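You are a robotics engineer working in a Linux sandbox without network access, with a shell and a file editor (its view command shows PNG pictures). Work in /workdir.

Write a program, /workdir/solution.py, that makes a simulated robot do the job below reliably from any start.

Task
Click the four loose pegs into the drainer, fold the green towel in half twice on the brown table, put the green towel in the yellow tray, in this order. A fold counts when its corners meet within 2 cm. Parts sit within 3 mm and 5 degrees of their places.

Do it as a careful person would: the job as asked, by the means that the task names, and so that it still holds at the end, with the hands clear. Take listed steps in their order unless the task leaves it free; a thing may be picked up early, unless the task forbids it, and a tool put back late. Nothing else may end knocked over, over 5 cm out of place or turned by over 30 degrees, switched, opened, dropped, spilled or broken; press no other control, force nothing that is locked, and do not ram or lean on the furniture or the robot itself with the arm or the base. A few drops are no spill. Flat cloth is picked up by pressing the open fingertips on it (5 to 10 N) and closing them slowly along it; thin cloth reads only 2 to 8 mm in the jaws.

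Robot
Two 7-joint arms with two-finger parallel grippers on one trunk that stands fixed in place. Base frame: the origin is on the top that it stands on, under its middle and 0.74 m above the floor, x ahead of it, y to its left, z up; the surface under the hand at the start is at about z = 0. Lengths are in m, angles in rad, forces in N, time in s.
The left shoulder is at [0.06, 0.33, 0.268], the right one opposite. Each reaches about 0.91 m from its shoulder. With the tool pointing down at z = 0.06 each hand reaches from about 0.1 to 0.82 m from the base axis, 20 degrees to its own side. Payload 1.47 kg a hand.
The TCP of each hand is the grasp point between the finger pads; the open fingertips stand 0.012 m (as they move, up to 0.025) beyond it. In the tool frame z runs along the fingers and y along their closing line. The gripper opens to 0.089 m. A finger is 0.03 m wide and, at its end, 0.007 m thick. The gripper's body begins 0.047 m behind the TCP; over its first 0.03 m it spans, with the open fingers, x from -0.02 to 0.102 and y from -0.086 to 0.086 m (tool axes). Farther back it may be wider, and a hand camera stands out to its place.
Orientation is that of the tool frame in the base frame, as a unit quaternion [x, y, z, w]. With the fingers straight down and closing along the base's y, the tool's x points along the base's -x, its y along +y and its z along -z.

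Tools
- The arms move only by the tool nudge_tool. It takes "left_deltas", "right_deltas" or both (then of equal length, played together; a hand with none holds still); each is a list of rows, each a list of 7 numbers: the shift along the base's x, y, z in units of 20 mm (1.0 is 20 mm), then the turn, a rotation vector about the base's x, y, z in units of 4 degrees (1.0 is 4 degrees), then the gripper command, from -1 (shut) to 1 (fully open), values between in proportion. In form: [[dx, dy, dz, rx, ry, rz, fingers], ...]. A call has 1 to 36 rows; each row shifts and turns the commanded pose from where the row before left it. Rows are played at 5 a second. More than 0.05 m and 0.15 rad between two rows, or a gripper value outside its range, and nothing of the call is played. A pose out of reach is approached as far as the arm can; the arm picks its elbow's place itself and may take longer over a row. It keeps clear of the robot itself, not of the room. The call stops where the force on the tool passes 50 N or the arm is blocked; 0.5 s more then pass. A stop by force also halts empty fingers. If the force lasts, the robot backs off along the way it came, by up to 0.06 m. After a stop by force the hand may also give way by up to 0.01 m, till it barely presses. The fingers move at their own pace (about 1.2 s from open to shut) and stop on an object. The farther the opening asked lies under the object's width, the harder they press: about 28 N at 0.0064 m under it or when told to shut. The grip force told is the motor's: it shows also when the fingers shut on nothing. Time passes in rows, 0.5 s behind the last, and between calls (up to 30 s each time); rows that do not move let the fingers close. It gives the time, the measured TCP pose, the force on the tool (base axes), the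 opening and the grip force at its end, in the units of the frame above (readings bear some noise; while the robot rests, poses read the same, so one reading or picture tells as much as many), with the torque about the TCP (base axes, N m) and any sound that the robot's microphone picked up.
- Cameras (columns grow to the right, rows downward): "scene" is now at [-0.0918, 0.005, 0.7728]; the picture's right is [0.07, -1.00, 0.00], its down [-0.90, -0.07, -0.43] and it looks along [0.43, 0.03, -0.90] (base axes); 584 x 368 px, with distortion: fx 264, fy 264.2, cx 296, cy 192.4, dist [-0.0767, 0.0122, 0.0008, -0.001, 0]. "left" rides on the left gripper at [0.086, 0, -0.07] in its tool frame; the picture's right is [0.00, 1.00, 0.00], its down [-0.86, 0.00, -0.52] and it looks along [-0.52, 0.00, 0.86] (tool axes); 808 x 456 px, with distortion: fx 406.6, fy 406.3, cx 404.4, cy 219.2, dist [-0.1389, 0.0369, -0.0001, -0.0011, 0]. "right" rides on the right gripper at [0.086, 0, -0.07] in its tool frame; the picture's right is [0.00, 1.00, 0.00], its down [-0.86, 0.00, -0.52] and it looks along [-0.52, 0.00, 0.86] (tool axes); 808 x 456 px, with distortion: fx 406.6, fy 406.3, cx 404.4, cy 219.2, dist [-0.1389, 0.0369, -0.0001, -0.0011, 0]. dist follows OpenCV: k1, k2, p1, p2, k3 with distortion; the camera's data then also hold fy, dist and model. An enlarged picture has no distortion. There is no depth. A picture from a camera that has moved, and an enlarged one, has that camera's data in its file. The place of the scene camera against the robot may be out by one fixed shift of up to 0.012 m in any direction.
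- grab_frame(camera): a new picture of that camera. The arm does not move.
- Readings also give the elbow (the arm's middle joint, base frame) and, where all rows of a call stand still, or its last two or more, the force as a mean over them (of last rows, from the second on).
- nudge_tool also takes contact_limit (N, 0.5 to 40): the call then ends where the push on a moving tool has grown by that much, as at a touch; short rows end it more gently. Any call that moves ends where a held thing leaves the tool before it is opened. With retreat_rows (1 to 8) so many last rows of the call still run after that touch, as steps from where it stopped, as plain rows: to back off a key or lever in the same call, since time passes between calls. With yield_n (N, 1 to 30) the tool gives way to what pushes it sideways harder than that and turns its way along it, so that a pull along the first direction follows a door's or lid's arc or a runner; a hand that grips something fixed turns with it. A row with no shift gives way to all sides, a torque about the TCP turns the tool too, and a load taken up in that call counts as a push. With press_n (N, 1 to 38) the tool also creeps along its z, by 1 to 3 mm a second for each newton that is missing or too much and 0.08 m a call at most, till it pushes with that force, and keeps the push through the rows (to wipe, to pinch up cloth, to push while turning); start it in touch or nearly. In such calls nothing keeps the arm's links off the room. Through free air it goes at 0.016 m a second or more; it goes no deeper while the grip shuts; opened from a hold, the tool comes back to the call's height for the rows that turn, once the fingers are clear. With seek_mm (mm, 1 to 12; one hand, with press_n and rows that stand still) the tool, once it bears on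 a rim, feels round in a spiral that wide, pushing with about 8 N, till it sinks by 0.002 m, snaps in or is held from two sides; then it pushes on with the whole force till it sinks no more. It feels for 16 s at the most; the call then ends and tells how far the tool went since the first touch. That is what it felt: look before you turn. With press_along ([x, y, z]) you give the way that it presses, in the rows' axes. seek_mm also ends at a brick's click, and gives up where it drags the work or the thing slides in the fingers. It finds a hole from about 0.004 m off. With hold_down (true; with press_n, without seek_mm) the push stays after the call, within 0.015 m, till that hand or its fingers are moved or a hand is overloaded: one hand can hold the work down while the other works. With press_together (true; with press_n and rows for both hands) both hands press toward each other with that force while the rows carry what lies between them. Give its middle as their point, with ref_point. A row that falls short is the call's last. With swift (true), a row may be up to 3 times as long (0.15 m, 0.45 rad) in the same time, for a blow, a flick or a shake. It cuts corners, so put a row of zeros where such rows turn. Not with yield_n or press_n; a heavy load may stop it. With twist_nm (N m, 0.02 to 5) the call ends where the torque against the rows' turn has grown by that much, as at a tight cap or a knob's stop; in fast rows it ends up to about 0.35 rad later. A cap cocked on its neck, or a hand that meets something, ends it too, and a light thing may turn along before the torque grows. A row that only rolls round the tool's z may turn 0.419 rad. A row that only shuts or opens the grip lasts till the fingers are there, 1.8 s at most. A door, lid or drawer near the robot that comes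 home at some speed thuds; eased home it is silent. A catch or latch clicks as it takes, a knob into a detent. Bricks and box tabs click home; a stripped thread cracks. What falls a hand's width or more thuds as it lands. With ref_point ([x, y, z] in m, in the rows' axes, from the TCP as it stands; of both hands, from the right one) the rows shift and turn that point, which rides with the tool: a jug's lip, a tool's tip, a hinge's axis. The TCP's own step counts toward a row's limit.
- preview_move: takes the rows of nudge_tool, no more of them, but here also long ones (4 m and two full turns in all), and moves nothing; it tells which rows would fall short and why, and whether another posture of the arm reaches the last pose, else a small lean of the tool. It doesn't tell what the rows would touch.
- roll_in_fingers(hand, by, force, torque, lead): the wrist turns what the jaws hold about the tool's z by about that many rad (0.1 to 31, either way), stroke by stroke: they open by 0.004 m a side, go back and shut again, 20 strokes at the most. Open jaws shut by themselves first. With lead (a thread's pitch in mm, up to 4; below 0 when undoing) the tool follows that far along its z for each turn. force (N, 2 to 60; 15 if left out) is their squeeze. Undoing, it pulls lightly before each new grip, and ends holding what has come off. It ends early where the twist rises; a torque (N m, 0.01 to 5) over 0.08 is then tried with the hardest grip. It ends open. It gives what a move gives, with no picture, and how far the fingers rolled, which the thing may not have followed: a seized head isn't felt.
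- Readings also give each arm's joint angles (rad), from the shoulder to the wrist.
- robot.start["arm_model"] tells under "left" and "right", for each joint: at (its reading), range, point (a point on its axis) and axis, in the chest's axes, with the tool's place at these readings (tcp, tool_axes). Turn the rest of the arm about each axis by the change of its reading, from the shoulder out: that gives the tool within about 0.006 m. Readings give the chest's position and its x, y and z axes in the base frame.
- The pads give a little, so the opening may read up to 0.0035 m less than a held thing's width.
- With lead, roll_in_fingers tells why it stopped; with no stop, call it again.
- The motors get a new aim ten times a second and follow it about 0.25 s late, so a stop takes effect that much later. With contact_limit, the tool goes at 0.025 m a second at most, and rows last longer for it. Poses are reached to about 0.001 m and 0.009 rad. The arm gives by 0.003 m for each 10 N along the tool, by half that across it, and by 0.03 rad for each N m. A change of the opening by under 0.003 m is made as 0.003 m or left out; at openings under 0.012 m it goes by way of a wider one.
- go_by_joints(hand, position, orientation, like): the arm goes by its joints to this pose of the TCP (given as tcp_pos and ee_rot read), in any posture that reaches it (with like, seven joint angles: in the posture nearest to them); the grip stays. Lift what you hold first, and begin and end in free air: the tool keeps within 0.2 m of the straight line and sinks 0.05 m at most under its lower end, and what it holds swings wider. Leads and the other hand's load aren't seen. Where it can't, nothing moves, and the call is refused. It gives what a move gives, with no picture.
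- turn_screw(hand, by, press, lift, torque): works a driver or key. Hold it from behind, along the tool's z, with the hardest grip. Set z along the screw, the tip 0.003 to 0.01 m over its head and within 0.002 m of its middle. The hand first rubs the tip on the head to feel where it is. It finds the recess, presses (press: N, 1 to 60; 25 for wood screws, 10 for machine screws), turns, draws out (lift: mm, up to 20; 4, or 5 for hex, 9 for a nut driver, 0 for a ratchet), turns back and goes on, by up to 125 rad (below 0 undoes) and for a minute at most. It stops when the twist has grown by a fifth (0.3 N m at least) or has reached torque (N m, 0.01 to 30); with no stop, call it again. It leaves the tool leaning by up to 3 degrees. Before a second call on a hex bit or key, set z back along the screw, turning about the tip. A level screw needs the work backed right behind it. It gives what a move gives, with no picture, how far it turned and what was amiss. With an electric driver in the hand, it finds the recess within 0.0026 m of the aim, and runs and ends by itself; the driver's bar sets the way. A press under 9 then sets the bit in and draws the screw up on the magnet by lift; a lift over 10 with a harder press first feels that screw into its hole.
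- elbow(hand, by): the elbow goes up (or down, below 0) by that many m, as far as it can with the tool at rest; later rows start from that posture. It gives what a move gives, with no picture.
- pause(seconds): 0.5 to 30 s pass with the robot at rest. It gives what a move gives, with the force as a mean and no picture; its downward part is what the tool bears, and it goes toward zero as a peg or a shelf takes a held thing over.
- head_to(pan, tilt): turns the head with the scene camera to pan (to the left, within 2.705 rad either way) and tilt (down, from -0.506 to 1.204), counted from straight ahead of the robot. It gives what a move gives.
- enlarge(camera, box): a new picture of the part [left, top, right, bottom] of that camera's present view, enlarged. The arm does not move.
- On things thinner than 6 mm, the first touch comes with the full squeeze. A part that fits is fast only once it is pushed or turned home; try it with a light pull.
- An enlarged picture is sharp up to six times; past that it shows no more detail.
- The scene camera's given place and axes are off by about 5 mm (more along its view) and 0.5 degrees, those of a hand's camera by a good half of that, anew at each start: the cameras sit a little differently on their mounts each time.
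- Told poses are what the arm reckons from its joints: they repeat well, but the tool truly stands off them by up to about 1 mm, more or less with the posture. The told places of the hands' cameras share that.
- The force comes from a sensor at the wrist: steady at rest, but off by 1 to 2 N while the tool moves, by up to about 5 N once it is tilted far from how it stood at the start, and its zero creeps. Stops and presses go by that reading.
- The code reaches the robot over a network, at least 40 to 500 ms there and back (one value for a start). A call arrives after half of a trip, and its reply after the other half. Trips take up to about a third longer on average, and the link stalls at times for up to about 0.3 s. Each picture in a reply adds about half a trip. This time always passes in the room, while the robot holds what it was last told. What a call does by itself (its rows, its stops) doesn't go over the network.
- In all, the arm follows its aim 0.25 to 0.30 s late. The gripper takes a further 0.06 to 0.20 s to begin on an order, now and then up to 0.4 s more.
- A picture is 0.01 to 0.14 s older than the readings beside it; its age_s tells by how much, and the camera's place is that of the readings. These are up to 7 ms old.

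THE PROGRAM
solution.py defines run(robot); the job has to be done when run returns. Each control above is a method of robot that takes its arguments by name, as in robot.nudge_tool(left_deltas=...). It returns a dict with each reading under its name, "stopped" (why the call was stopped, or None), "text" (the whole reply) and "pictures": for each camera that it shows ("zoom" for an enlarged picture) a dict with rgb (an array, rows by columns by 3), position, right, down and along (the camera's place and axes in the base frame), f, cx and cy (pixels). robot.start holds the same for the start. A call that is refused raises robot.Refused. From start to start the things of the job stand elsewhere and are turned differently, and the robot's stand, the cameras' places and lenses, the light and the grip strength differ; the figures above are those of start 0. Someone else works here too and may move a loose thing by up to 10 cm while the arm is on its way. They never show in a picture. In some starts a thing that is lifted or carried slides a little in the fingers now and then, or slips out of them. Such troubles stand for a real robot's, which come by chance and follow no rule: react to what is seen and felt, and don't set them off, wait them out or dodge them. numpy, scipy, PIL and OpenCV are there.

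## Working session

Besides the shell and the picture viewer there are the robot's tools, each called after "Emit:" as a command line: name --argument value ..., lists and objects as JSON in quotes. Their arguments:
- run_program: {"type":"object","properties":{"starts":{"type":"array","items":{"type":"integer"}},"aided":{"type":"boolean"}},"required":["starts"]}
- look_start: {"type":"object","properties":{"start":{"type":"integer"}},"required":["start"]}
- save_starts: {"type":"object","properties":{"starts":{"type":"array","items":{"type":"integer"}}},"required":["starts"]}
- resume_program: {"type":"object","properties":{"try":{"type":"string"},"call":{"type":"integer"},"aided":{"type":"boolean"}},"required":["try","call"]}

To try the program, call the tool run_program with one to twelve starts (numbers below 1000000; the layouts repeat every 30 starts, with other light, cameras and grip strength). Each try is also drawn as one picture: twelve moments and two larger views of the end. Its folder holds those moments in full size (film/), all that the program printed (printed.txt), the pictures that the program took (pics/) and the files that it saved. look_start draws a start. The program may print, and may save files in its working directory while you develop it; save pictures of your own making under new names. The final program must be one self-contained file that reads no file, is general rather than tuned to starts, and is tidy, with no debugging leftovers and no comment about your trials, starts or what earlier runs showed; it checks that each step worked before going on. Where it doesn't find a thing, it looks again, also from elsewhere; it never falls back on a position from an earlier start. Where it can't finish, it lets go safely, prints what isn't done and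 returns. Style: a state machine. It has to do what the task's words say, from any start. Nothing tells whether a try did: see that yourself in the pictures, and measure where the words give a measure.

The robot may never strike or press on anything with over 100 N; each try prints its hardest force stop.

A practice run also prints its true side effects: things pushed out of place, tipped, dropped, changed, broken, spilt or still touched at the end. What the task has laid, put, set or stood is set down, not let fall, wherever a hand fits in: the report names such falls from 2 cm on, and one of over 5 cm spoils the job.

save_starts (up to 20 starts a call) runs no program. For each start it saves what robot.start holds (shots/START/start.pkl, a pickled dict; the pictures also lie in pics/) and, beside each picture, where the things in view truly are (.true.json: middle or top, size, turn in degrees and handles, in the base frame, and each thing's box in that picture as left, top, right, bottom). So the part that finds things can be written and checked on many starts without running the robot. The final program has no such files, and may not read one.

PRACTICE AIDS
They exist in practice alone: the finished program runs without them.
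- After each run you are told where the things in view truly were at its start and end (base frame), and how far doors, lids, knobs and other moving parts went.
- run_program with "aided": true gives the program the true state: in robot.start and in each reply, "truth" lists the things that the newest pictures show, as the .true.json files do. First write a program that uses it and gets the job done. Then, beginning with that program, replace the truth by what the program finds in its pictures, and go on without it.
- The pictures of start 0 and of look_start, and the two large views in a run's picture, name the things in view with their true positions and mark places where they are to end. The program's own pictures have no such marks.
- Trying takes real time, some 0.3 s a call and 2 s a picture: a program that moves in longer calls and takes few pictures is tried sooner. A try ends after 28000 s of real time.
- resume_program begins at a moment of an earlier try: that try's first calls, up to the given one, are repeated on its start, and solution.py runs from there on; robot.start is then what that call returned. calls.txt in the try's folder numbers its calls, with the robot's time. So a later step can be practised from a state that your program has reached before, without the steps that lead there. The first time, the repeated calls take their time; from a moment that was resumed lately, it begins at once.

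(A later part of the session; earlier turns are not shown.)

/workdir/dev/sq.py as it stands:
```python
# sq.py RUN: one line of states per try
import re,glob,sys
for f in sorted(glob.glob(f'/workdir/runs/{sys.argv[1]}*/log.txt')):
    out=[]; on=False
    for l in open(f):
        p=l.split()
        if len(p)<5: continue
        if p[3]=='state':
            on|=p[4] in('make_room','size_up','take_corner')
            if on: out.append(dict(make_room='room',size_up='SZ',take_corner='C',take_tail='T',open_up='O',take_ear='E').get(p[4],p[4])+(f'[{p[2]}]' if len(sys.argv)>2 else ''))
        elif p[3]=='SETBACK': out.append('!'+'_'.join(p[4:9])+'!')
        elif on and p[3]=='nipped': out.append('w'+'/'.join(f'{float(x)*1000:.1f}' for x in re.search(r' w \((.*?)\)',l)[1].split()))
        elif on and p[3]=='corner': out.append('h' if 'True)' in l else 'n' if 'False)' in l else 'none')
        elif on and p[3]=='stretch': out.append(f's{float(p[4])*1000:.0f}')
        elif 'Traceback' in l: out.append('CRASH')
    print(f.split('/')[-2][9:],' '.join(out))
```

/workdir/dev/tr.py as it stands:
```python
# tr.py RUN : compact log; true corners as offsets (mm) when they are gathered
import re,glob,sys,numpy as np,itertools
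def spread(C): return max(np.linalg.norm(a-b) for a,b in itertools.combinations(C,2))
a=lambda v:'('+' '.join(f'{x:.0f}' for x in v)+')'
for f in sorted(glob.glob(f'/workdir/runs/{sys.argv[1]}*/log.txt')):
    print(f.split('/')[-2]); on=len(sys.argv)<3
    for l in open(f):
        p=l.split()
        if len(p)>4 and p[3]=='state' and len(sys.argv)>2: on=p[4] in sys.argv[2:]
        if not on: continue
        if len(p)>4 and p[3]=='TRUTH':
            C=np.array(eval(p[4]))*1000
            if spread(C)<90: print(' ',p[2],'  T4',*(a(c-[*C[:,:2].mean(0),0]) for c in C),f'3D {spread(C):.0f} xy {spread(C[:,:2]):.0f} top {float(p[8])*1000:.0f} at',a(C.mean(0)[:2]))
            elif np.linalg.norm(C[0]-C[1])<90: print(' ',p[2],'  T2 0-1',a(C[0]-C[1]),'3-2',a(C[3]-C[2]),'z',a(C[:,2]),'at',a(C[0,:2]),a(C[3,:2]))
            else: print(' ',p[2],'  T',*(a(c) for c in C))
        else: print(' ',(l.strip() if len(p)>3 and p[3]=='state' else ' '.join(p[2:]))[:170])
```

Emit:
run_program --starts '[210,211,214,216,217,220,221,224,225,228,231,239]' --aided true

```text
start 210: the program ran to its end; ended at 369 s after 258 calls; force stops 1, the hardest at 50 N; side effects: drainer peg on the floor; drainer peg is still touched; picture: runs/063_start210/film.png
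truly, at the start (base frame, m): drainer peg middle [0.432, -0.254, 0.061], turned 55.0 degrees; drainer peg middle [0.391, -0.226, 0.061], turned 55.0 degrees; drainer peg middle [0.461, -0.213, 0.061], turned 55.0 degrees; drainer peg middle [0.42, -0.185, 0.061], turned 55.0 degrees; green towel middle [0.278, -0.026, 0.02], its own corners [[0.373, -0.005, 0.001], [0.283, 0.02, 0.001], [0.146, -0.044, 0.001], [0.229, -0.017, 0.025]], 19% lying open; brown table top [0.165, 0.03, 0.0], turned -90.0 degrees; yellow tray top [0.305, 0.338, 0.004], turned -108.0 degrees; yellow tray middle [0.305, 0.338, 0.011], turned 72.0 degrees; blue plate case middle [0.265, -0.99, 0.012], turned 174.0 degrees; peg block middle [0.426, -0.22, 0.01], turned 55.0 degrees; sealed sample pot middle [0.395, -0.99, 0.015], turned 90.0 degrees
truly, at the end (base frame, m): drainer peg middle [0.225, -0.284, 0.074], turned 52.0 degrees; drainer peg middle [0.214, -0.343, 0.017], turned -3.0 degrees; drainer peg middle [0.164, -0.297, 0.06], turned 87.0 degrees; green towel middle [0.278, -0.026, 0.02], its own corners [[0.373, -0.005, 0.001], [0.283, 0.02, 0.001], [0.146, -0.044, 0.001], [0.229, -0.017, 0.025]], 19% lying open; brown table top [0.165, 0.03, 0.0], turned -90.0 degrees; yellow tray top [0.305, 0.338, 0.004], turned -108.0 degrees; yellow tray middle [0.305, 0.338, 0.011], turned 72.0 degrees; peg block middle [0.426, -0.219, 0.01], turned 55.0 degrees; glassware drainer middle [0.225, -0.255, 0.064], turned 90.0 degrees
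setback: stopped in row 1 (right hand): the arm was blocked (upper arm on something outside); the commanded pose is now the measured one
setback: stopped in row 3 (right hand): the arm was blocked (upper arm on something outside); the commanded pose is now the measured one
setback: stopped in row 7 (right hand): the force on the tool passed its limit at 50 N (the readings are from after the stop); the commanded pose is now the measured one
setback: stopped in row 6 (right hand): the arm was blocked (upper arm on something outside); the commanded pose is now the measured one
setback: the socket is no longer where it was
setback: the socket is no longer where it was
setback: stopped in row 4 (right hand): it sank and bears again, or is held from two sides; the commanded pose is now the measured one
setback: stopped in row 5 (right hand): the arm was blocked (upper arm on something outside); the commanded pose is now the measured one
setback: stopped in row 6 (right hand): the arm was blocked (upper arm on something outside); the commanded pose is now the measured one
setback: no peg was found
setback: no peg was found
setback: no peg was found
setback: no peg was found
setback: no peg was found
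setback: no peg was found
not done: the pegs are not all clicked into the drainer; the towel does not lie folded twice in the tray

start 211: the program ran to its end; ended at 642 s after 377 calls; force stops 0; side effects: none; picture: runs/063_start211/film.png
truly, at the start (base frame, m): drainer peg middle [0.461, -0.168, 0.061], turned 85.0 degrees; drainer peg middle [0.411, -0.164, 0.061], turned 85.0 degrees; drainer peg middle [0.465, -0.118, 0.061], turned 85.0 degrees; drainer peg middle [0.415, -0.114, 0.061], turned 85.0 degrees; green towel middle [0.237, 0.003, 0.02], its own corners [[0.327, 0.04, 0.001], [0.231, 0.059, 0.001], [0.118, -0.018, 0.001], [0.187, 0.055, 0.01]], 20% lying open; brown table top [0.165, 0.03, 0.0], turned -90.0 degrees; yellow tray top [0.319, 0.352, 0.004], turned -87.0 degrees; glassware drainer middle [0.225, -0.255, 0.064], turned 90.0 degrees; peg block middle [0.438, -0.141, 0.01], turned 85.0 degrees; yellow tray middle [0.319, 0.352, 0.011], turned 93.0 degrees
truly, at the end (base frame, m): drainer peg middle [0.225, -0.284, 0.073], turned 80.0 degrees; drainer peg middle [0.281, -0.284, 0.073], turned 72.0 degrees; drainer peg middle [0.225, -0.226, 0.073], turned 89.0 degrees; drainer peg middle [0.281, -0.225, 0.073], turned 78.0 degrees; green towel middle [0.334, 0.353, 0.008], its own corners [[0.257, 0.292, 0.033], [0.265, 0.306, 0.008], [0.246, 0.283, 0.007], [0.248, 0.288, 0.005]], 27% lying open; brown table top [0.165, 0.03, 0.0], turned -90.0 degrees; yellow tray top [0.329, 0.354, 0.004], turned -87.0 degrees; peg block middle [0.438, -0.141, 0.01], turned 85.0 degrees; glassware drainer middle [0.225, -0.255, 0.064], turned 90.0 degrees; yellow tray middle [0.329, 0.354, 0.011], turned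 93.0 degrees
setback: the towel's tail could not be pinched
done

start 214: the program ran to its end; ended at 740 s after 349 calls; force stops 0; side effects: none; picture: runs/063_start214/film.png
truly, at the start (base frame, m): drainer peg middle [0.025, 0.147, 0.061], turned -104.0 degrees; drainer peg middle [0.073, 0.134, 0.061], turned -104.0 degrees; drainer peg middle [0.013, 0.098, 0.061], turned -104.0 degrees; drainer peg middle [0.061, 0.086, 0.061], turned -104.0 degrees; green towel middle [0.142, -0.173, 0.021], its own corners [[0.047, -0.173, 0.001], [0.126, -0.221, 0.001], [0.262, -0.211, 0.001], [0.193, -0.211, 0.024]], 20% lying open; brown table top [0.285, -0.18, 0.0], turned 90.0 degrees; yellow tray top [0.294, -0.476, 0.004], turned 116.0 degrees; glassware drainer middle [0.225, 0.105, 0.064], turned -90.0 degrees; yellow tray middle [0.294, -0.476, 0.011], turned -64.0 degrees
truly, at the end (base frame, m): drainer peg middle [0.169, 0.134, 0.073], turned -66.0 degrees; drainer peg middle [0.225, 0.134, 0.073], turned -42.0 degrees; drainer peg middle [0.169, 0.077, 0.073], turned -82.0 degrees; drainer peg middle [0.225, 0.076, 0.073], turned -72.0 degrees; green towel middle [0.333, -0.194, 0.003], its own corners [[0.283, -0.008, 0.006], [0.442, -0.03, 0.013], [0.457, -0.346, 0.024], [0.294, -0.373, 0.016]], 75% lying open; brown table top [0.285, -0.18, 0.0], turned 90.0 degrees; yellow tray top [0.303, -0.482, 0.004], turned 116.0 degrees; yellow tray middle [0.303, -0.482, 0.011], turned -64.0 degrees; glassware drainer middle [0.225, 0.105, 0.064], turned -90.0 degrees; peg block middle [0.043, 0.116, 0.01], turned -105.0 degrees
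setback: the towel slipped out
setback: the towel's tail could not be pinched
not done: the towel does not lie folded twice in the tray

start 216: the program ran to its end; ended at 702 s after 370 calls; force stops 0; side effects: none; picture: runs/063_start216/film.png
truly, at the start (base frame, m): drainer peg middle [0.405, -0.026, 0.061], turned 102.0 degrees; drainer peg middle [0.356, -0.037, 0.061], turned 102.0 degrees; drainer peg middle [0.394, 0.023, 0.061], turned 102.0 degrees; drainer peg middle [0.345, 0.012, 0.061], turned 102.0 degrees; green towel middle [0.267, 0.178, 0.022], its own corners [[0.361, 0.233, 0.001], [0.278, 0.245, 0.001], [0.163, 0.209, 0.001], [0.224, 0.197, 0.033]], 21% lying open; brown table top [0.115, 0.18, 0.0], turned -90.0 degrees; peg block middle [0.375, -0.007, 0.01], turned 102.0 degrees; glassware drainer middle [0.175, -0.105, 0.064], turned 90.0 degrees; yellow tray middle [0.155, 0.533, 0.011], turned 81.0 degrees
truly, at the end (base frame, m): drainer peg middle [0.175, -0.134, 0.073], turned 120.0 degrees; drainer peg middle [0.175, -0.076, 0.073], turned 123.0 degrees; drainer peg middle [0.231, -0.134, 0.073], turned 104.0 degrees; drainer peg middle [0.231, -0.076, 0.073], turned 106.0 degrees; green towel middle [0.264, 0.254, 0.009], its own corners [[0.211, 0.062, 0.011], [0.267, 0.136, 0.001], [0.183, 0.435, 0.007], [0.41, 0.362, 0.003]], 48% lying open; brown table top [0.115, 0.18, 0.0], turned -90.0 degrees; yellow tray top [0.157, 0.541, 0.004], turned -99.0 degrees; peg block middle [0.375, -0.007, 0.01], turned 102.0 degrees; glassware drainer middle [0.175, -0.105, 0.064], turned 90.0 degrees; yellow tray middle [0.157, 0.541, 0.011], turned 81.0 degrees
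not done: the towel does not lie folded twice in the tray

start 217: the program ran to its end; ended at 715 s after 442 calls; force stops 0; side effects: none; picture: runs/063_start217/film.png
truly, at the start (base frame, m): drainer peg middle [0.425, -0.392, 0.061], turned 58.0 degrees; drainer peg middle [0.382, -0.366, 0.061], turned 58.0 degrees; drainer peg middle [0.451, -0.349, 0.061], turned 58.0 degrees; drainer peg middle [0.408, -0.323, 0.061], turned 58.0 degrees; green towel middle [0.245, -0.173, 0.022], its own corners [[0.352, -0.132, 0.001], [0.265, -0.118, 0.001], [0.126, -0.191, 0.001], [0.234, -0.13, 0.033]], 18% lying open; brown table top [0.165, -0.17, 0.0], turned -90.0 degrees; yellow tray top [0.278, 0.05, 0.004], turned -82.0 degrees; peg block middle [0.417, -0.357, 0.01], turned 58.0 degrees; glassware drainer middle [0.225, -0.455, 0.064], turned 90.0 degrees; yellow tray middle [0.278, 0.05, 0.011], turned 98.0 degrees
truly, at the end (base frame, m): drainer peg middle [0.281, -0.427, 0.073], turned 51.0 degrees; drainer peg middle [0.28, -0.484, 0.073], turned 33.0 degrees; drainer peg middle [0.225, -0.426, 0.073], turned 48.0 degrees; drainer peg middle [0.225, -0.484, 0.073], turned 13.0 degrees; green towel middle [0.216, -0.096, 0.013], its own corners [[0.296, -0.243, 0.003], [0.419, -0.122, 0.001], [0.211, -0.063, 0.005], [0.131, 0.042, 0.015]], 50% lying open; brown table top [0.165, -0.17, 0.0], turned -90.0 degrees; yellow tray top [0.286, 0.044, 0.004], turned -82.0 degrees; peg block middle [0.416, -0.357, 0.01], turned 59.0 degrees; glassware drainer middle [0.225, -0.455, 0.064], turned 90.0 degrees; yellow tray middle [0.286, 0.044, 0.011], turned 98.0 degrees
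setback: stopped in row 1 (left hand): the held thing left the tool; the commanded pose is now the measured one
setback: the towel did not fold as it should
not done: the towel does not lie folded twice in the tray

start 220: the program ran to its end; ended at 721 s after 377 calls; force stops 0; side effects: none; picture: runs/063_start220/film.png
truly, at the start (base frame, m): drainer peg middle [0.381, 0.004, 0.061], turned 78.0 degrees; drainer peg middle [0.332, 0.015, 0.061], turned 78.0 degrees; drainer peg middle [0.391, 0.053, 0.061], turned 78.0 degrees; drainer peg middle [0.342, 0.064, 0.061], turned 78.0 degrees; green towel middle [0.169, 0.126, 0.025], its own corners [[0.271, 0.174, 0.001], [0.172, 0.179, 0.001], [0.052, 0.09, 0.001], [0.154, 0.174, 0.008]], 18% lying open; brown table top [0.115, 0.18, 0.0], turned -90.0 degrees; peg block middle [0.362, 0.034, 0.01], turned 78.0 degrees; yellow tray middle [0.212, 0.544, 0.011], turned 111.0 degrees
truly, at the end (base frame, m): drainer peg middle [0.231, -0.075, 0.073], turned 57.0 degrees; drainer peg middle [0.175, -0.076, 0.073], turned 85.0 degrees; drainer peg middle [0.231, -0.135, 0.073], turned 34.0 degrees; drainer peg middle [0.175, -0.135, 0.073], turned 59.0 degrees; green towel middle [0.22, 0.307, 0.013], its own corners [[0.352, 0.306, 0.001], [0.226, 0.148, 0.003], [0.117, 0.408, 0.021], [0.219, 0.441, 0.006]], 34% lying open; brown table top [0.115, 0.18, 0.0], turned -90.0 degrees; yellow tray top [0.218, 0.551, 0.004], turned -70.0 degrees; yellow tray middle [0.218, 0.551, 0.011], turned 110.0 degrees; glassware drainer middle [0.175, -0.105, 0.064], turned 90.0 degrees; peg block middle [0.362, 0.034, 0.01], turned 78.0 degrees
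setback: the towel's tail could not be pinched
setback: the towel's tail could not be pinched
setback: the towel's tail could not be pinched
setback: the towel's tail could not be pinched
setback: the towel's tail could not be pinched
not done: the towel does not lie folded twice in the tray

start 221: the program ran to its end; ended at 730 s after 412 calls; force stops 0; side effects: none; picture: runs/063_start221/film.png
truly, at the start (base frame, m): drainer peg middle [0.451, -0.383, 0.061], turned 69.0 degrees; drainer peg middle [0.405, -0.365, 0.061], turned 69.0 degrees; drainer peg middle [0.469, -0.336, 0.061], turned 69.0 degrees; drainer peg middle [0.423, -0.318, 0.061], turned 69.0 degrees; green towel middle [0.229, -0.167, 0.022], its own corners [[0.331, -0.164, 0.001], [0.246, -0.119, 0.001], [0.11, -0.165, 0.001], [0.204, -0.133, 0.036]], 19% lying open; brown table top [0.165, -0.17, 0.0], turned -90.0 degrees; yellow tray top [0.259, 0.089, 0.004], turned -106.0 degrees; peg block middle [0.437, -0.351, 0.01], turned 69.0 degrees; glassware drainer middle [0.225, -0.455, 0.064], turned 90.0 degrees; yellow tray middle [0.259, 0.089, 0.011], turned 74.0 degrees
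truly, at the end (base frame, m): drainer peg middle [0.225, -0.484, 0.073], turned 32.0 degrees; drainer peg middle [0.281, -0.426, 0.073], turned 51.0 degrees; drainer peg middle [0.225, -0.426, 0.073], turned 41.0 degrees; drainer peg middle [0.281, -0.484, 0.073], turned 35.0 degrees; green towel middle [0.305, -0.105, 0.013], its own corners [[0.256, -0.167, 0.01], [0.272, -0.201, 0.004], [0.318, -0.072, 0.021], [0.455, -0.078, 0.013]], 29% lying open; brown table top [0.165, -0.17, 0.0], turned -90.0 degrees; yellow tray top [0.266, 0.08, 0.004], turned -106.0 degrees; peg block middle [0.437, -0.351, 0.01], turned 68.0 degrees; glassware drainer middle [0.225, -0.455, 0.064], turned 90.0 degrees; yellow tray middle [0.266, 0.08, 0.011], turned 74.0 degrees
setback: the towel's tail could not be pinched
setback: the towel's tail could not be pinched
setback: the towel's tail could not be pinched
not done: the towel does not lie folded twice in the tray

start 224: the program ran to its end; ended at 718 s after 378 calls; force stops 0; side effects: none; picture: runs/063_start224/film.png
truly, at the start (base frame, m): drainer peg middle [0.387, -0.091, 0.061], turned 64.0 degrees; drainer peg middle [0.342, -0.069, 0.061], turned 64.0 degrees; drainer peg middle [0.409, -0.046, 0.061], turned 64.0 degrees; drainer peg middle [0.364, -0.024, 0.061], turned 64.0 degrees; green towel middle [0.267, 0.146, 0.023], its own corners [[0.362, 0.146, 0.001], [0.285, 0.2, 0.001], [0.154, 0.177, 0.001], [0.224, 0.198, 0.013]], 20% lying open; brown table top [0.115, 0.18, 0.0], turned -90.0 degrees; peg block middle [0.376, -0.058, 0.01], turned 64.0 degrees; glassware drainer middle [0.175, -0.105, 0.064], turned 90.0 degrees; yellow tray middle [0.235, 0.528, 0.011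], turned 99.0 degrees
truly, at the end (base frame, m): drainer peg middle [0.231, -0.134, 0.073], turned 76.0 degrees; drainer peg middle [0.175, -0.076, 0.073], turned 85.0 degrees; drainer peg middle [0.231, -0.076, 0.073], turned 78.0 degrees; drainer peg middle [0.175, -0.134, 0.073], turned 77.0 degrees; green towel middle [0.298, 0.233, 0.003], its own corners [[0.39, 0.422, 0.002], [0.268, 0.403, 0.013], [0.264, 0.039, 0.002], [0.43, 0.057, 0.001]], 74% lying open; brown table top [0.115, 0.18, 0.0], turned -90.0 degrees; yellow tray top [0.242, 0.534, 0.004], turned -80.0 degrees; yellow tray middle [0.242, 0.534, 0.011], turned 100.0 degrees; peg block middle [0.376, -0.058, 0.01], turned 64.0 degrees; glassware drainer middle [0.175, -0.105, 0.064], turned 90.0 degrees
setback: the towel did not fold as it should
not done: the towel does not lie folded twice in the tray

start 225: the program ran to its end; ended at 713 s after 438 calls; force stops 0; side effects: none; picture: runs/063_start225/film.png
truly, at the start (base frame, m): drainer peg middle [0.03, 0.146, 0.061], turned -92.0 degrees; drainer peg middle [0.08, 0.144, 0.061], turned -92.0 degrees; drainer peg middle [0.028, 0.096, 0.061], turned -92.0 degrees; drainer peg middle [0.078, 0.095, 0.061], turned -92.0 degrees; green towel middle [0.236, -0.116, 0.022], its own corners [[0.126, -0.159, 0.001], [0.215, -0.166, 0.001], [0.358, -0.126, 0.001], [0.257, -0.147, 0.037]], 19% lying open; yellow tray middle [0.291, -0.439, 0.011], turned -75.0 degrees; glassware drainer middle [0.225, 0.105, 0.064], turned -90.0 degrees
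truly, at the end (base frame, m): drainer peg middle [0.169, 0.134, 0.073], turned -49.0 degrees; drainer peg middle [0.225, 0.134, 0.073], turned -38.0 degrees; drainer peg middle [0.169, 0.076, 0.073], turned -57.0 degrees; drainer peg middle [0.225, 0.075, 0.073], turned -71.0 degrees; green towel middle [0.336, -0.188, 0.005], its own corners [[0.289, -0.305, 0.025], [0.464, -0.335, 0.001], [0.452, -0.014, 0.002], [0.288, -0.025, 0.008]], 68% lying open; brown table top [0.285, -0.18, 0.0], turned 90.0 degrees; yellow tray top [0.3, -0.445, 0.004], turned 105.0 degrees; yellow tray middle [0.3, -0.445, 0.011], turned -75.0 degrees; glassware drainer middle [0.225, 0.105, 0.064], turned -90.0 degrees; peg block middle [0.054, 0.12, 0.01], turned -92.0 degrees
setback: the tray is no longer where it was
setback: the tray is no longer where it was
setback: the tray is no longer where it was
not done: the towel does not lie folded twice in the tray

start 228: the program ran to its end; ended at 742 s after 444 calls; force stops 0; side effects: tea towel is still touched; picture: runs/063_start228/film.png
truly, at the start (base frame, m): drainer peg middle [0.422, -0.423, 0.061], turned 75.0 degrees; drainer peg middle [0.373, -0.411, 0.061], turned 75.0 degrees; drainer peg middle [0.434, -0.375, 0.061], turned 75.0 degrees; drainer peg middle [0.386, -0.362, 0.061], turned 75.0 degrees; green towel middle [0.267, -0.285, 0.022], its own corners [[0.369, -0.24, 0.001], [0.276, -0.226, 0.001], [0.153, -0.289, 0.001], [0.231, -0.258, 0.033]], 20% lying open; brown table top [0.165, -0.22, 0.0], turned -90.0 degrees; yellow tray top [0.227, 0.017, 0.004], turned -85.0 degrees; peg block middle [0.404, -0.393, 0.01], turned 75.0 degrees; glassware drainer middle [0.225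, -0.505, 0.064], turned 90.0 degrees; yellow tray middle [0.227, 0.017, 0.011], turned 95.0 degrees
truly, at the end (base frame, m): drainer peg middle [0.281, -0.534, 0.073], turned 48.0 degrees; drainer peg middle [0.28, -0.476, 0.073], turned 57.0 degrees; drainer peg middle [0.225, -0.534, 0.073], turned 29.0 degrees; drainer peg middle [0.225, -0.476, 0.073], turned 37.0 degrees; green towel middle [0.098, -0.065, 0.015], its own corners [[0.172, -0.244, 0.015], [0.185, -0.098, 0.001], [0.103, -0.014, 0.002], [0.081, 0.027, 0.038]], 29% lying open; brown table top [0.165, -0.22, 0.0], turned -90.0 degrees; yellow tray top [0.232, 0.009, 0.004], turned -85.0 degrees; peg block middle [0.403, -0.393, 0.01], turned 75.0 degrees; glassware drainer middle [0.225, -0.505, 0.064], turned 90.0 degrees; yellow tray middle [0.232, 0.009, 0.011], turned 95.0 degrees
setback: the towel's end does not lie on the tray's rim
setback: stopped in row 25 (right hand): the held thing left the tool; the commanded pose is now the measured one
not done: the towel does not lie folded twice in the tray

start 231: the program ran to its end; ended at 385 s after 285 calls; force stops 1, the hardest at 57 N; side effects: none; picture: runs/063_start231/film.png
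truly, at the start (base frame, m): drainer peg middle [0.42, -0.352, 0.061], turned 99.0 degrees; drainer peg middle [0.371, -0.36, 0.061], turned 99.0 degrees; drainer peg middle [0.412, -0.302, 0.061], turned 99.0 degrees; drainer peg middle [0.363, -0.31, 0.061], turned 99.0 degrees; green towel middle [0.209, -0.192, 0.018], its own corners [[0.312, -0.163, 0.001], [0.216, -0.128, 0.001], [0.105, -0.147, 0.001], [0.157, -0.176, 0.03]], 22% lying open; brown table top [0.165, -0.12, 0.0], turned -90.0 degrees; yellow tray top [0.246, 0.102, 0.004], turned -81.0 degrees; peg block middle [0.392, -0.331, 0.01], turned 99.0 degrees; yellow tray middle [0.246, 0.102, 0.011], turned 99.0 degrees; glassware drainer middle [0.225, -0.405, 0.064], turned 90.0 degrees
truly, at the end (base frame, m): drainer peg middle [0.225, -0.434, 0.073], turned 71.0 degrees; drainer peg middle [0.281, -0.376, 0.073], turned 94.0 degrees; drainer peg middle [0.281, -0.434, 0.073], turned 70.0 degrees; drainer peg middle [0.225, -0.376, 0.073], turned 92.0 degrees; green towel middle [0.36, 0.19, 0.013], its own corners [[0.419, 0.053, 0.001], [0.39, 0.028, 0.001], [0.453, 0.299, 0.005], [0.387, 0.167, 0.006]], 37% lying open; brown table top [0.165, -0.12, 0.0], turned -90.0 degrees; yellow tray top [0.367, 0.359, 0.004], turned 0.0 degrees; yellow tray middle [0.367, 0.359, 0.011], turned -180.0 degrees
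setback: the folded towel's end was not found
setback: the left hand fell short of its aim
setback: the right hand fell short of its aim
setback: the right hand fell short of its aim
setback: the right hand fell short of its aim
setback: the right hand fell short of its aim
setback: the right hand fell short of its aim
setback: the right hand fell short of its aim
setback: the right hand fell short of its aim
setback: the right hand fell short of its aim
setback: the right hand fell short of its aim
setback: the right hand fell short of its aim
setback: the right hand fell short of its aim
setback: the right hand fell short of its aim
setback: the right hand fell short of its aim
while clearing away: stopped in row 4 (right hand): the force on the tool passed its limit at 57 N (the readings are from after the stop) (hand on the other arm); the commanded pose is now the measured one
not done: the towel does not lie folded twice in the tray

start 239: the program ran to its end; ended at 727 s after 368 calls; force stops 1, the hardest at 50 N; side effects: none; picture: runs/063_start239/film.png
truly, at the start (base frame, m): drainer peg middle [0.013, 0.194, 0.061], turned -80.0 degrees; drainer peg middle [0.063, 0.202, 0.061], turned -80.0 degrees; drainer peg middle [0.022, 0.144, 0.061], turned -80.0 degrees; drainer peg middle [0.071, 0.153, 0.061], turned -80.0 degrees; green towel middle [0.221, -0.056, 0.023], its own corners [[0.115, -0.097, 0.001], [0.215, -0.111, 0.001], [0.351, -0.048, 0.001], [0.238, -0.097, 0.018]], 21% lying open; brown table top [0.285, -0.08, 0.0], turned 90.0 degrees; yellow tray top [0.288, -0.294, 0.004], turned 58.0 degrees; yellow tray middle [0.288, -0.294, 0.011], turned -122.0 degrees
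truly, at the end (base frame, m): drainer peg middle [0.225, 0.176, 0.073], turned -14.0 degrees; drainer peg middle [0.225, 0.234, 0.073], turned -20.0 degrees; drainer peg middle [0.169, 0.234, 0.073], turned -22.0 degrees; drainer peg middle [0.169, 0.176, 0.073], turned -47.0 degrees; green towel middle [0.362, -0.278, 0.013], its own corners [[0.379, -0.245, 0.009], [0.391, -0.369, 0.005], [0.402, -0.12, 0.001], [0.426, -0.146, 0.001]], 36% lying open; brown table top [0.285, -0.08, 0.0], turned 90.0 degrees; yellow tray top [0.369, -0.453, 0.004], turned 0.0 degrees; yellow tray middle [0.369, -0.453, 0.011], turned -180.0 degrees
setback: the folded towel's end was not found
setback: the right hand fell short of its aim
setback: the left hand fell short of its aim
setback: the left hand fell short of its aim
setback: the left hand fell short of its aim
setback: the left hand fell short of its aim
setback: the left hand fell short of its aim
setback: the left hand fell short of its aim
setback: the left hand fell short of its aim
setback: the left hand fell short of its aim
setback: the left hand fell short of its aim
setback: the left hand fell short of its aim
setback: the left hand fell short of its aim
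setback: the left hand fell short of its aim
setback: the left hand fell short of its aim
while clearing away: stopped in row 3 (left hand): the force on the tool passed its limit at 50 N (the readings are from after the stop); the commanded pose is now the measured one
not done: the towel does not lie folded twice in the tray
```

```bash
cd /workdir; sed -i "s/out.append(dict(make_room/out.append(dict(put_down='PD',fold_once='F1',fold_twice='F2',make_room/" dev/sq.py; python dev/sq.py 063; grep -vE "TRUTH" runs/063_start210/log.txt | sed -n 1,42p | cut -c1-150
```

```text
210 !stopped_in_row_1_(right! !stopped_in_row_3_(right! !stopped_in_row_7_(right! !stopped_in_row_6_(right! !the_socket_is_no_longer! !the_socket_is_no_longer! !stopped_in_row_4_(right! !stopped_in_row_5_(right! !stopped_in_row_6_(right! !no_peg_was_found! !no_peg_was_found! !no_peg_was_found! !no_peg_was_found! !no_peg_was_found! !no_peg_was_found!
211 room SZ h w6.7 T n !the_towel's_tail_could_not! PD room SZ n w2.3 T h w2.3 O s360 SZ n w2.3 T h w2.3 O s380 SZ h w2.3 h w2.3 O s406 E h w2.3 O s350 SZ w2.7/2.3 F1 F2 carry check_towel towel_done tidy_up
214 room SZ h n w8.3 T h w2.4 O s358 !the_towel_slipped_out! PD room SZ n w9.5 T !the_towel's_tail_could_not! PD room SZ h w3.2 T n w7.1 O s359 SZ h w2.4 T n w2.4 O s365 SZ h w2.4 h w2.4 O s409 E h w2.4 O s354
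216 room SZ n w6.4 T n w3.5 O s328 SZ h w2.4 T h w3.5 O s369 SZ n w2.4 T h w2.4 O s406 E SZ h w2.4 none T h w2.9 O s387 SZ h w2.4 h w2.4 O s363 SZ h w2.4 T n w4.0 O s348
217 room SZ n w7.3 T n w2.0 O s323 SZ n w0.0 n w0.0 n w1.7 h w2.5 n w2.0 O s334 SZ n !stopped_in_row_1_(left! PD room SZ none h w0.0 h w2.8 h w2.5 O s347 SZ w2.5/2.5 F1 F2 !the_towel_did_not_fold! PD room SZ h w2.5 T h w2.5 O s352 E h w2.5 O s407 E h w2.5 O s348
220 room SZ n w6.3 T !the_towel's_tail_could_not! PD room SZ n w6.3 T !the_towel's_tail_could_not! PD room SZ n w3.2 T !the_towel's_tail_could_not! PD room SZ h w2.4 T !the_towel's_tail_could_not! PD room SZ n w5.6 T !the_towel's_tail_could_not! PD room SZ n n w2.8 T h w2.4 O s390 SZ h w2.4 n w3.2 O s327 E
221 room SZ n w6.1 T h w2.6 O s338 E SZ h w2.6 T !the_towel's_tail_could_not! PD room SZ n w2.6 T n w3.5 O s319 SZ h w2.6 none T !the_towel's_tail_could_not! PD room SZ none h w0.0 h w6.1 T !the_towel's_tail_could_not! PD room SZ h w5.1 T n w0.0 n w11.5 O s336 SZ h w2.6 n w3.5 O s320
224 room SZ n n w5.3 T h w2.0 O s324 SZ h w2.4 T h w2.4 O s401 E h w2.7 O s351 SZ w2.4/2.4 F1 F2 carry !the_towel_did_not_fold! PD room SZ h w2.4 T h w2.7 O s381 E h w2.4 O s356
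225 room SZ n w3.1 T n w12.2 O s376 SZ h w2.4 T n w2.7 O s357 SZ h w2.4 T h w2.4 O s402 E h w2.4 O s351 SZ w2.4/2.4 F1 F2 carry check_towel !the_tray_is_no_longer! PD room !the_tray_is_no_longer! PD room !the_tray_is_no_longer! PD room SZ h h n w4.4 T h w2.7 O s370 E h w2.4 O s337
228 room SZ n w5.3 T h w2.3 O s345 E h w2.3 O s344 SZ h w2.3 h w2.3 O s343 SZ w2.3/0.0 SZ w2.3/3.2 F1 F2 carry !the_towel's_end_does_not! PD room SZ n w0.0 n w2.8 T h w2.3 O s387 E SZ n w12.0 T !stopped_in_row_25_(right! PD room SZ h w3.2 T h w2.1 O s336
231 room SZ none n w3.6 T h w2.4 O s360 E h w2.4 O s348 SZ w2.4/2.4 F1 F2 !the_folded_towel's_end_was! PD !the_left_hand_fell_short! PD room !the_right_hand_fell_short! PD room !the_right_hand_fell_short! PD room !the_right_hand_fell_short! PD room !the_right_hand_fell_short! PD room !the_right_hand_fell_short! PD room !the_right_hand_fell_short! PD room !the_right_hand_fell_short! PD room !the_right_hand_fell_short! PD room !the_right_hand_fell_short! PD room !the_right_hand_fell_short! PD room !the_right_hand_fell_short! PD room !the_right_hand_fell_short! PD room !the_right_hand_fell_short!
239 room SZ h w0.0 n w3.6 T h w2.4 O s343 SZ h w2.4 T h w2.7 O s385 E h w2.4 O s338 SZ h w2.4 h w2.4 O s350 SZ w2.4/2.4 F1 F2 !the_folded_towel's_end_was! PD !the_right_hand_fell_short! PD room !the_left_hand_fell_short! PD room !the_left_hand_fell_short! PD room !the_left_hand_fell_short! PD room !the_left_hand_fell_short! PD room !the_left_hand_fell_short! PD room !the_left_hand_fell_short! PD room !the_left_hand_fell_short! PD room !the_left_hand_fell_short! PD room !the_left_hand_fell_short! PD room !the_left_hand_fell_short! PD room !the_left_hand_fell_short! PD room !the_left_hand_fell_short! PD room !the_left_hand_fell_short!
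c0 t0 v0 state begin 0
c3 t9 v0 state survey 8
c10 t13 v5 state count_sockets 27
c16 t23 v7 drainer 0.3833 [0.0004,0.0011]
c16 t23 v7 freeness [0.,0.,1.,1.,1.,0.92]
c16 t23 v7 state fetch_peg 38
c19 t26 v8 block 0.5138 4
c22 t29 v9 peg [0.4321,-0.2549] 0.5105 -15
c26 t37 v9 state aim_peg 60
c29 t39 v10 drainer 0.3534 [0.0008,0.]
c32 t43 v11 socket [0.2247,-0.2839] 0.4893 held 0.09225 0
c32 t43 v11 state seat_peg 73
c34 t48 v11 first [0.001,0.0006,0.0065] 
c35 t50 v11 heard snap
c35 t50 v11 press 17 [0.0018,0.0004,0.] snap
c38 t55 v11 state press_peg 92
c43 t62 v12 stopped stopped in row 1 (right hand): the arm was blocked (upper arm on something outside); the commanded pose is now the measured one
c43 t62 v12 SETBACK stopped in row 1 (right hand): the arm was blocked (upper arm on something outside); the commanded pose is now the measured one
c43 t62 v12 state clear_peg_hand 103
c46 t65 v13 stopped stopped in row 3 (right hand): the arm was blocked (upper arm on something outside); the commanded pose is now the measured one
c46 t65 v13 SETBACK stopped in row 3 (right hand): the arm was blocked (upper arm on something outside); the commanded pose is now the measured one
c46 t65 v13 state clear_peg_hand 108
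c49 t69 v14 state survey 112
c58 t77 v19 state fetch_peg 132
c61 t84 v20 block 0.5721 3
c64 t86 v21 peg [0.4201,-0.185] 0.5497 -15
c68 t95 v21 state aim_peg 152
c71 t97 v22 drainer 0.3175 [0.0008,0.0011]
c73 t100 v22 stopped stopped in row 7 (right hand): the force on the tool passed its limit at 50 N (the readings are from after the stop); the command
c73 t100 v22 SETBACK stopped in row 7 (right hand): the force on the tool passed its limit at 50 N (the readings are from after the stop); the command
c73 t100 v22 state clear_peg_hand 162
c75 t102 v23 state aim_peg 166
c78 t104 v24 drainer 0.3405 [0.,0.0004]
c81 t107 v25 socket [0.2229,-0.2847] 0.2631 held 0.1145 0
c81 t107 v25 state seat_peg 177
c83 t111 v25 first [0.0018,0.0011,0.0034] 
c84 t114 v25 press 17 [-0.0018,-0.0009,-0.0172] 
c85 t116 v25 press 23 [0.0017,0.0002,-0.0363] 
c88 t121 v25 state press_peg 200
c90 t123 v26 heard thud, thud, thud
c92 t126 v26 stopped stopped in row 6 (right hand): the arm was blocked (upper arm on something outside); the commanded pose is now the measured one
c92 t126 v26 SETBACK stopped in row 6 (right hand): the arm was blocked (upper arm on something outside); the commanded pose is now the measured one
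```

```bash
cd /workdir; python dev/tr.py 063 fold_once fold_twice carry check_towel | grep -v "elbow\|state\|end held" | cut -c1-118 | awk '!/T[24]? /{print;next} {k=$0; sub(/^ *v[0-9]+/,"",k); if(k!=p)print; p=k}'
```

```text
063_start210
063_start211
  v60   T2 0-1 (6 34 -28) 3-2 (-6 7 -2) z (15 43 3 1) at (416 396) (424 32)
  v60 box ([0.3578,0.1671] 1.596 [0.2987,0.1491])
  v61 end left [0.371,0.3891]
  v61 overhang 0.023
  v63   T2 0-1 (9 25 -26) 3-2 (-6 7 -2) z (15 41 3 1) at (413 370) (424 32)
  v64 end right [0.3734,0.1942]
  v64 excess 0.01685
  v64   T2 0-1 (5 28 -21) 3-2 (-6 5 -3) z (86 107 4 1) at (408 528) (421 198)
  v65 end right [0.3721,0.2095]
  v65 excess 0.001563
  v65   T2 0-1 (5 28 -21) 3-2 (-6 4 -2) z (90 111 3 1) at (408 537) (421 213)
  v67   T4 (-1 28 19) (-15 -2 7) (10 -14 4) (5 -10 1) 3D 46 xy 43 top 48 at (416 224)
  v68   T4 (-4 15 35) (-14 2 4) (11 -10 3) (6 -6 1) 3D 43 xy 29 top 35 at (415 219)
  v69 box ([0.3534,0.2596] 1.581 [0.1113,0.1499])
  v70 end left [0.3543,0.3842]
  v70 overhang 0.018
  v72   T4 (-4 16 34) (-14 2 4) (11 -10 3) (6 -6 1) 3D 43 xy 30 top 41 at (415 220)
  v73   T4 (0 3 34) (-14 11 8) (9 -8 7) (5 -7 5) 3D 31 xy 30 top 35 at (425 410)
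  v74 packet ([0.3657,0.4944] 1.543 [0.1921,0.1435]) 0.02568 -0.02369
063_start214
063_start216
063_start217
  v66   T2 0-1 (-6 -4 0) 3-2 (-7 6 -4) z (1 1 13 9) at (423 -128) (415 240)
  v66 box ([0.3683,0.0142] 1.596 [0.2978,0.161])
  v66 SETBACK the towel did not fold as it should
063_start220
063_start221
063_start224
  v50   T2 0-1 (2 -1 11) 3-2 (10 0 3) z (12 1 16 19) at (401 124) (404 492)
  v50 box ([0.3306,0.2603] 1.571 [0.3015,0.15])
  v51 end left [0.3501,0.4868]
  v51 overhang 0.0245
  v53   T2 0-1 (2 -1 11) 3-2 (6 1 2) z (12 1 28 30) at (401 124) (400 481)
  v54 end right [0.3486,0.2738]
  v54 excess 0.0335
  v54   T2 0-1 (17 21 10) 3-2 (-44 40 65) z (11 1 32 97) at (399 288) (400 634)
  v55 end right [0.3486,0.2928]
  v55 excess 0.0145
  v55   T2 0-1 (23 26 10) 3-2 (-42 28 75) z (11 1 31 106) at (400 310) (400 652)
  v56 end right [0.3486,0.2998]
  v56 excess 0.0075
  v56   T2 0-1 (25 28 10) 3-2 (-40 23 82) z (11 1 28 110) at (401 319) (399 660)
  v58   T2 0-1 (25 28 10) 3-2 (51 -155 -5) z (11 1 44 39) at (401 319) (398 338)
  v59   T2 0-1 (25 27 10) 3-2 (44 -136 33) z (11 1 29 62) at (401 318) (400 298)
  v60   T2 0-1 (-29 69 27) 3-2 (100 56 156) z (28 1 211 367) at (416 455) (498 412)
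  v60 box ([0.317,0.3628] 1.388 [0.1084,0.338])
  v60 SETBACK the towel did not fold as it should
063_start225
  v54   T2 0-1 (7 -7 7) 3-2 (7 0 7) z (12 5 1 8) at (425 -459) (428 -93)
  v54 box ([0.3575,-0.2332] 1.551 [0.2987,0.1559])
  v55 end right [0.3727,-0.4541]
  v55 overhang 0.022
  v57   T2 0-1 (-2 2 6) 3-2 (7 0 7) z (11 5 1 8) at (415 -450) (428 -93)
  v58 end left [0.3773,-0.2484]
  v58 excess 0.02872
  v58   T (411 -610 85) (464 -512 5) (413 -243 1) (434 -265 7)
  v59 end left [0.3781,-0.2674]
  v59 excess 0.00972
  v59   T (409 -627 92) (463 -557 5) (413 -262 1) (434 -285 7)
  v60 end left [0.3767,-0.2734]
  v60 excess 0.003681
  v60   T (408 -632 94) (463 -560 5) (412 -268 1) (433 -290 7)
  v62   T (424 -319 30) (456 -432 28) (412 -267 1) (433 -289 7)
  v63   T (421 -280 18) (456 -432 28) (412 -267 1) (433 -289 7)
  v64 box ([0.3575,-0.324] 1.571 [0.114,0.15])
  v65 end right [0.3665,-0.472]
  v65 overhang 0.0395
  v67   T (417 -276 16) (453 -423 26) (412 -267 1) (433 -289 7)
  v68   T (398 -441 19) (449 -607 10) (407 -426 6) (426 -454 10)
  v70 SETBACK the tray is no longer where it was
063_start228
  v55   T (271 -183 1) (424 -186 1) (427 178 9) (256 155 22)
  v55 box ([0.3522,-0.0488] 1.56 [0.3013,0.1576])
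  v56 end left [0.3764,0.1739]
  v56 overhang 0.0225
  v58   T (271 -183 1) (424 -186 1) (417 164 9) (257 154 23)
  v59 end right [0.3884,-0.015]
  v59 excess 0.01129
  v59   T (307 -47 1) (447 -11 1) (413 329 81) (272 212 5)
  v60 end right [0.3905,-0.0075]
  v60 excess 0.003759
  v60   T (308 -42 1) (449 -3 1) (414 335 84) (272 221 5)
  v62   T (307 -42 1) (449 -3 1) (422 17 3) (277 169 20)
  v63   T (307 -42 1) (450 -3 1) (431 4 17) (270 155 25)
  v64 box ([0.3687,0.0434] 1.757 [0.1434,0.1546])
  v65 end left [0.3497,0.1413]
  v65 overhang -0.01
  v65 SETBACK the towel's end does not lie on the tray's rim
063_start231
  v43   T2 0-1 (5 -7 0) 3-2 (6 -5 17) z (1 1 5 22) at (429 -109) (422 252)
  v43 box ([0.356,0.0336] 1.587 [0.2943,0.1456])
  v44 end left [0.3701,0.2537]
  v44 overhang 0.0225
  v46   T2 0-1 (5 -7 0) 3-2 (5 -4 10) z (1 1 24 34) at (429 -109) (420 247)
  v47 end right [nan,nan]
  v47 SETBACK the folded towel's end was not found
063_start239
  v57   T2 0-1 (6 -1 1) 3-2 (9 -4 1) z (8 7 1 2) at (418 -350) (429 11)
  v57 box ([0.3544,-0.1266] 1.521 [0.3037,0.1499])
  v58 end right [0.3641,-0.3509]
  v58 overhang 0.0255
  v60   T2 0-1 (8 -2 4) 3-2 (9 -4 1) z (26 22 1 2) at (419 -342) (429 11)
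  v61 end left [nan,nan]
  v61 SETBACK the folded towel's end was not found
```

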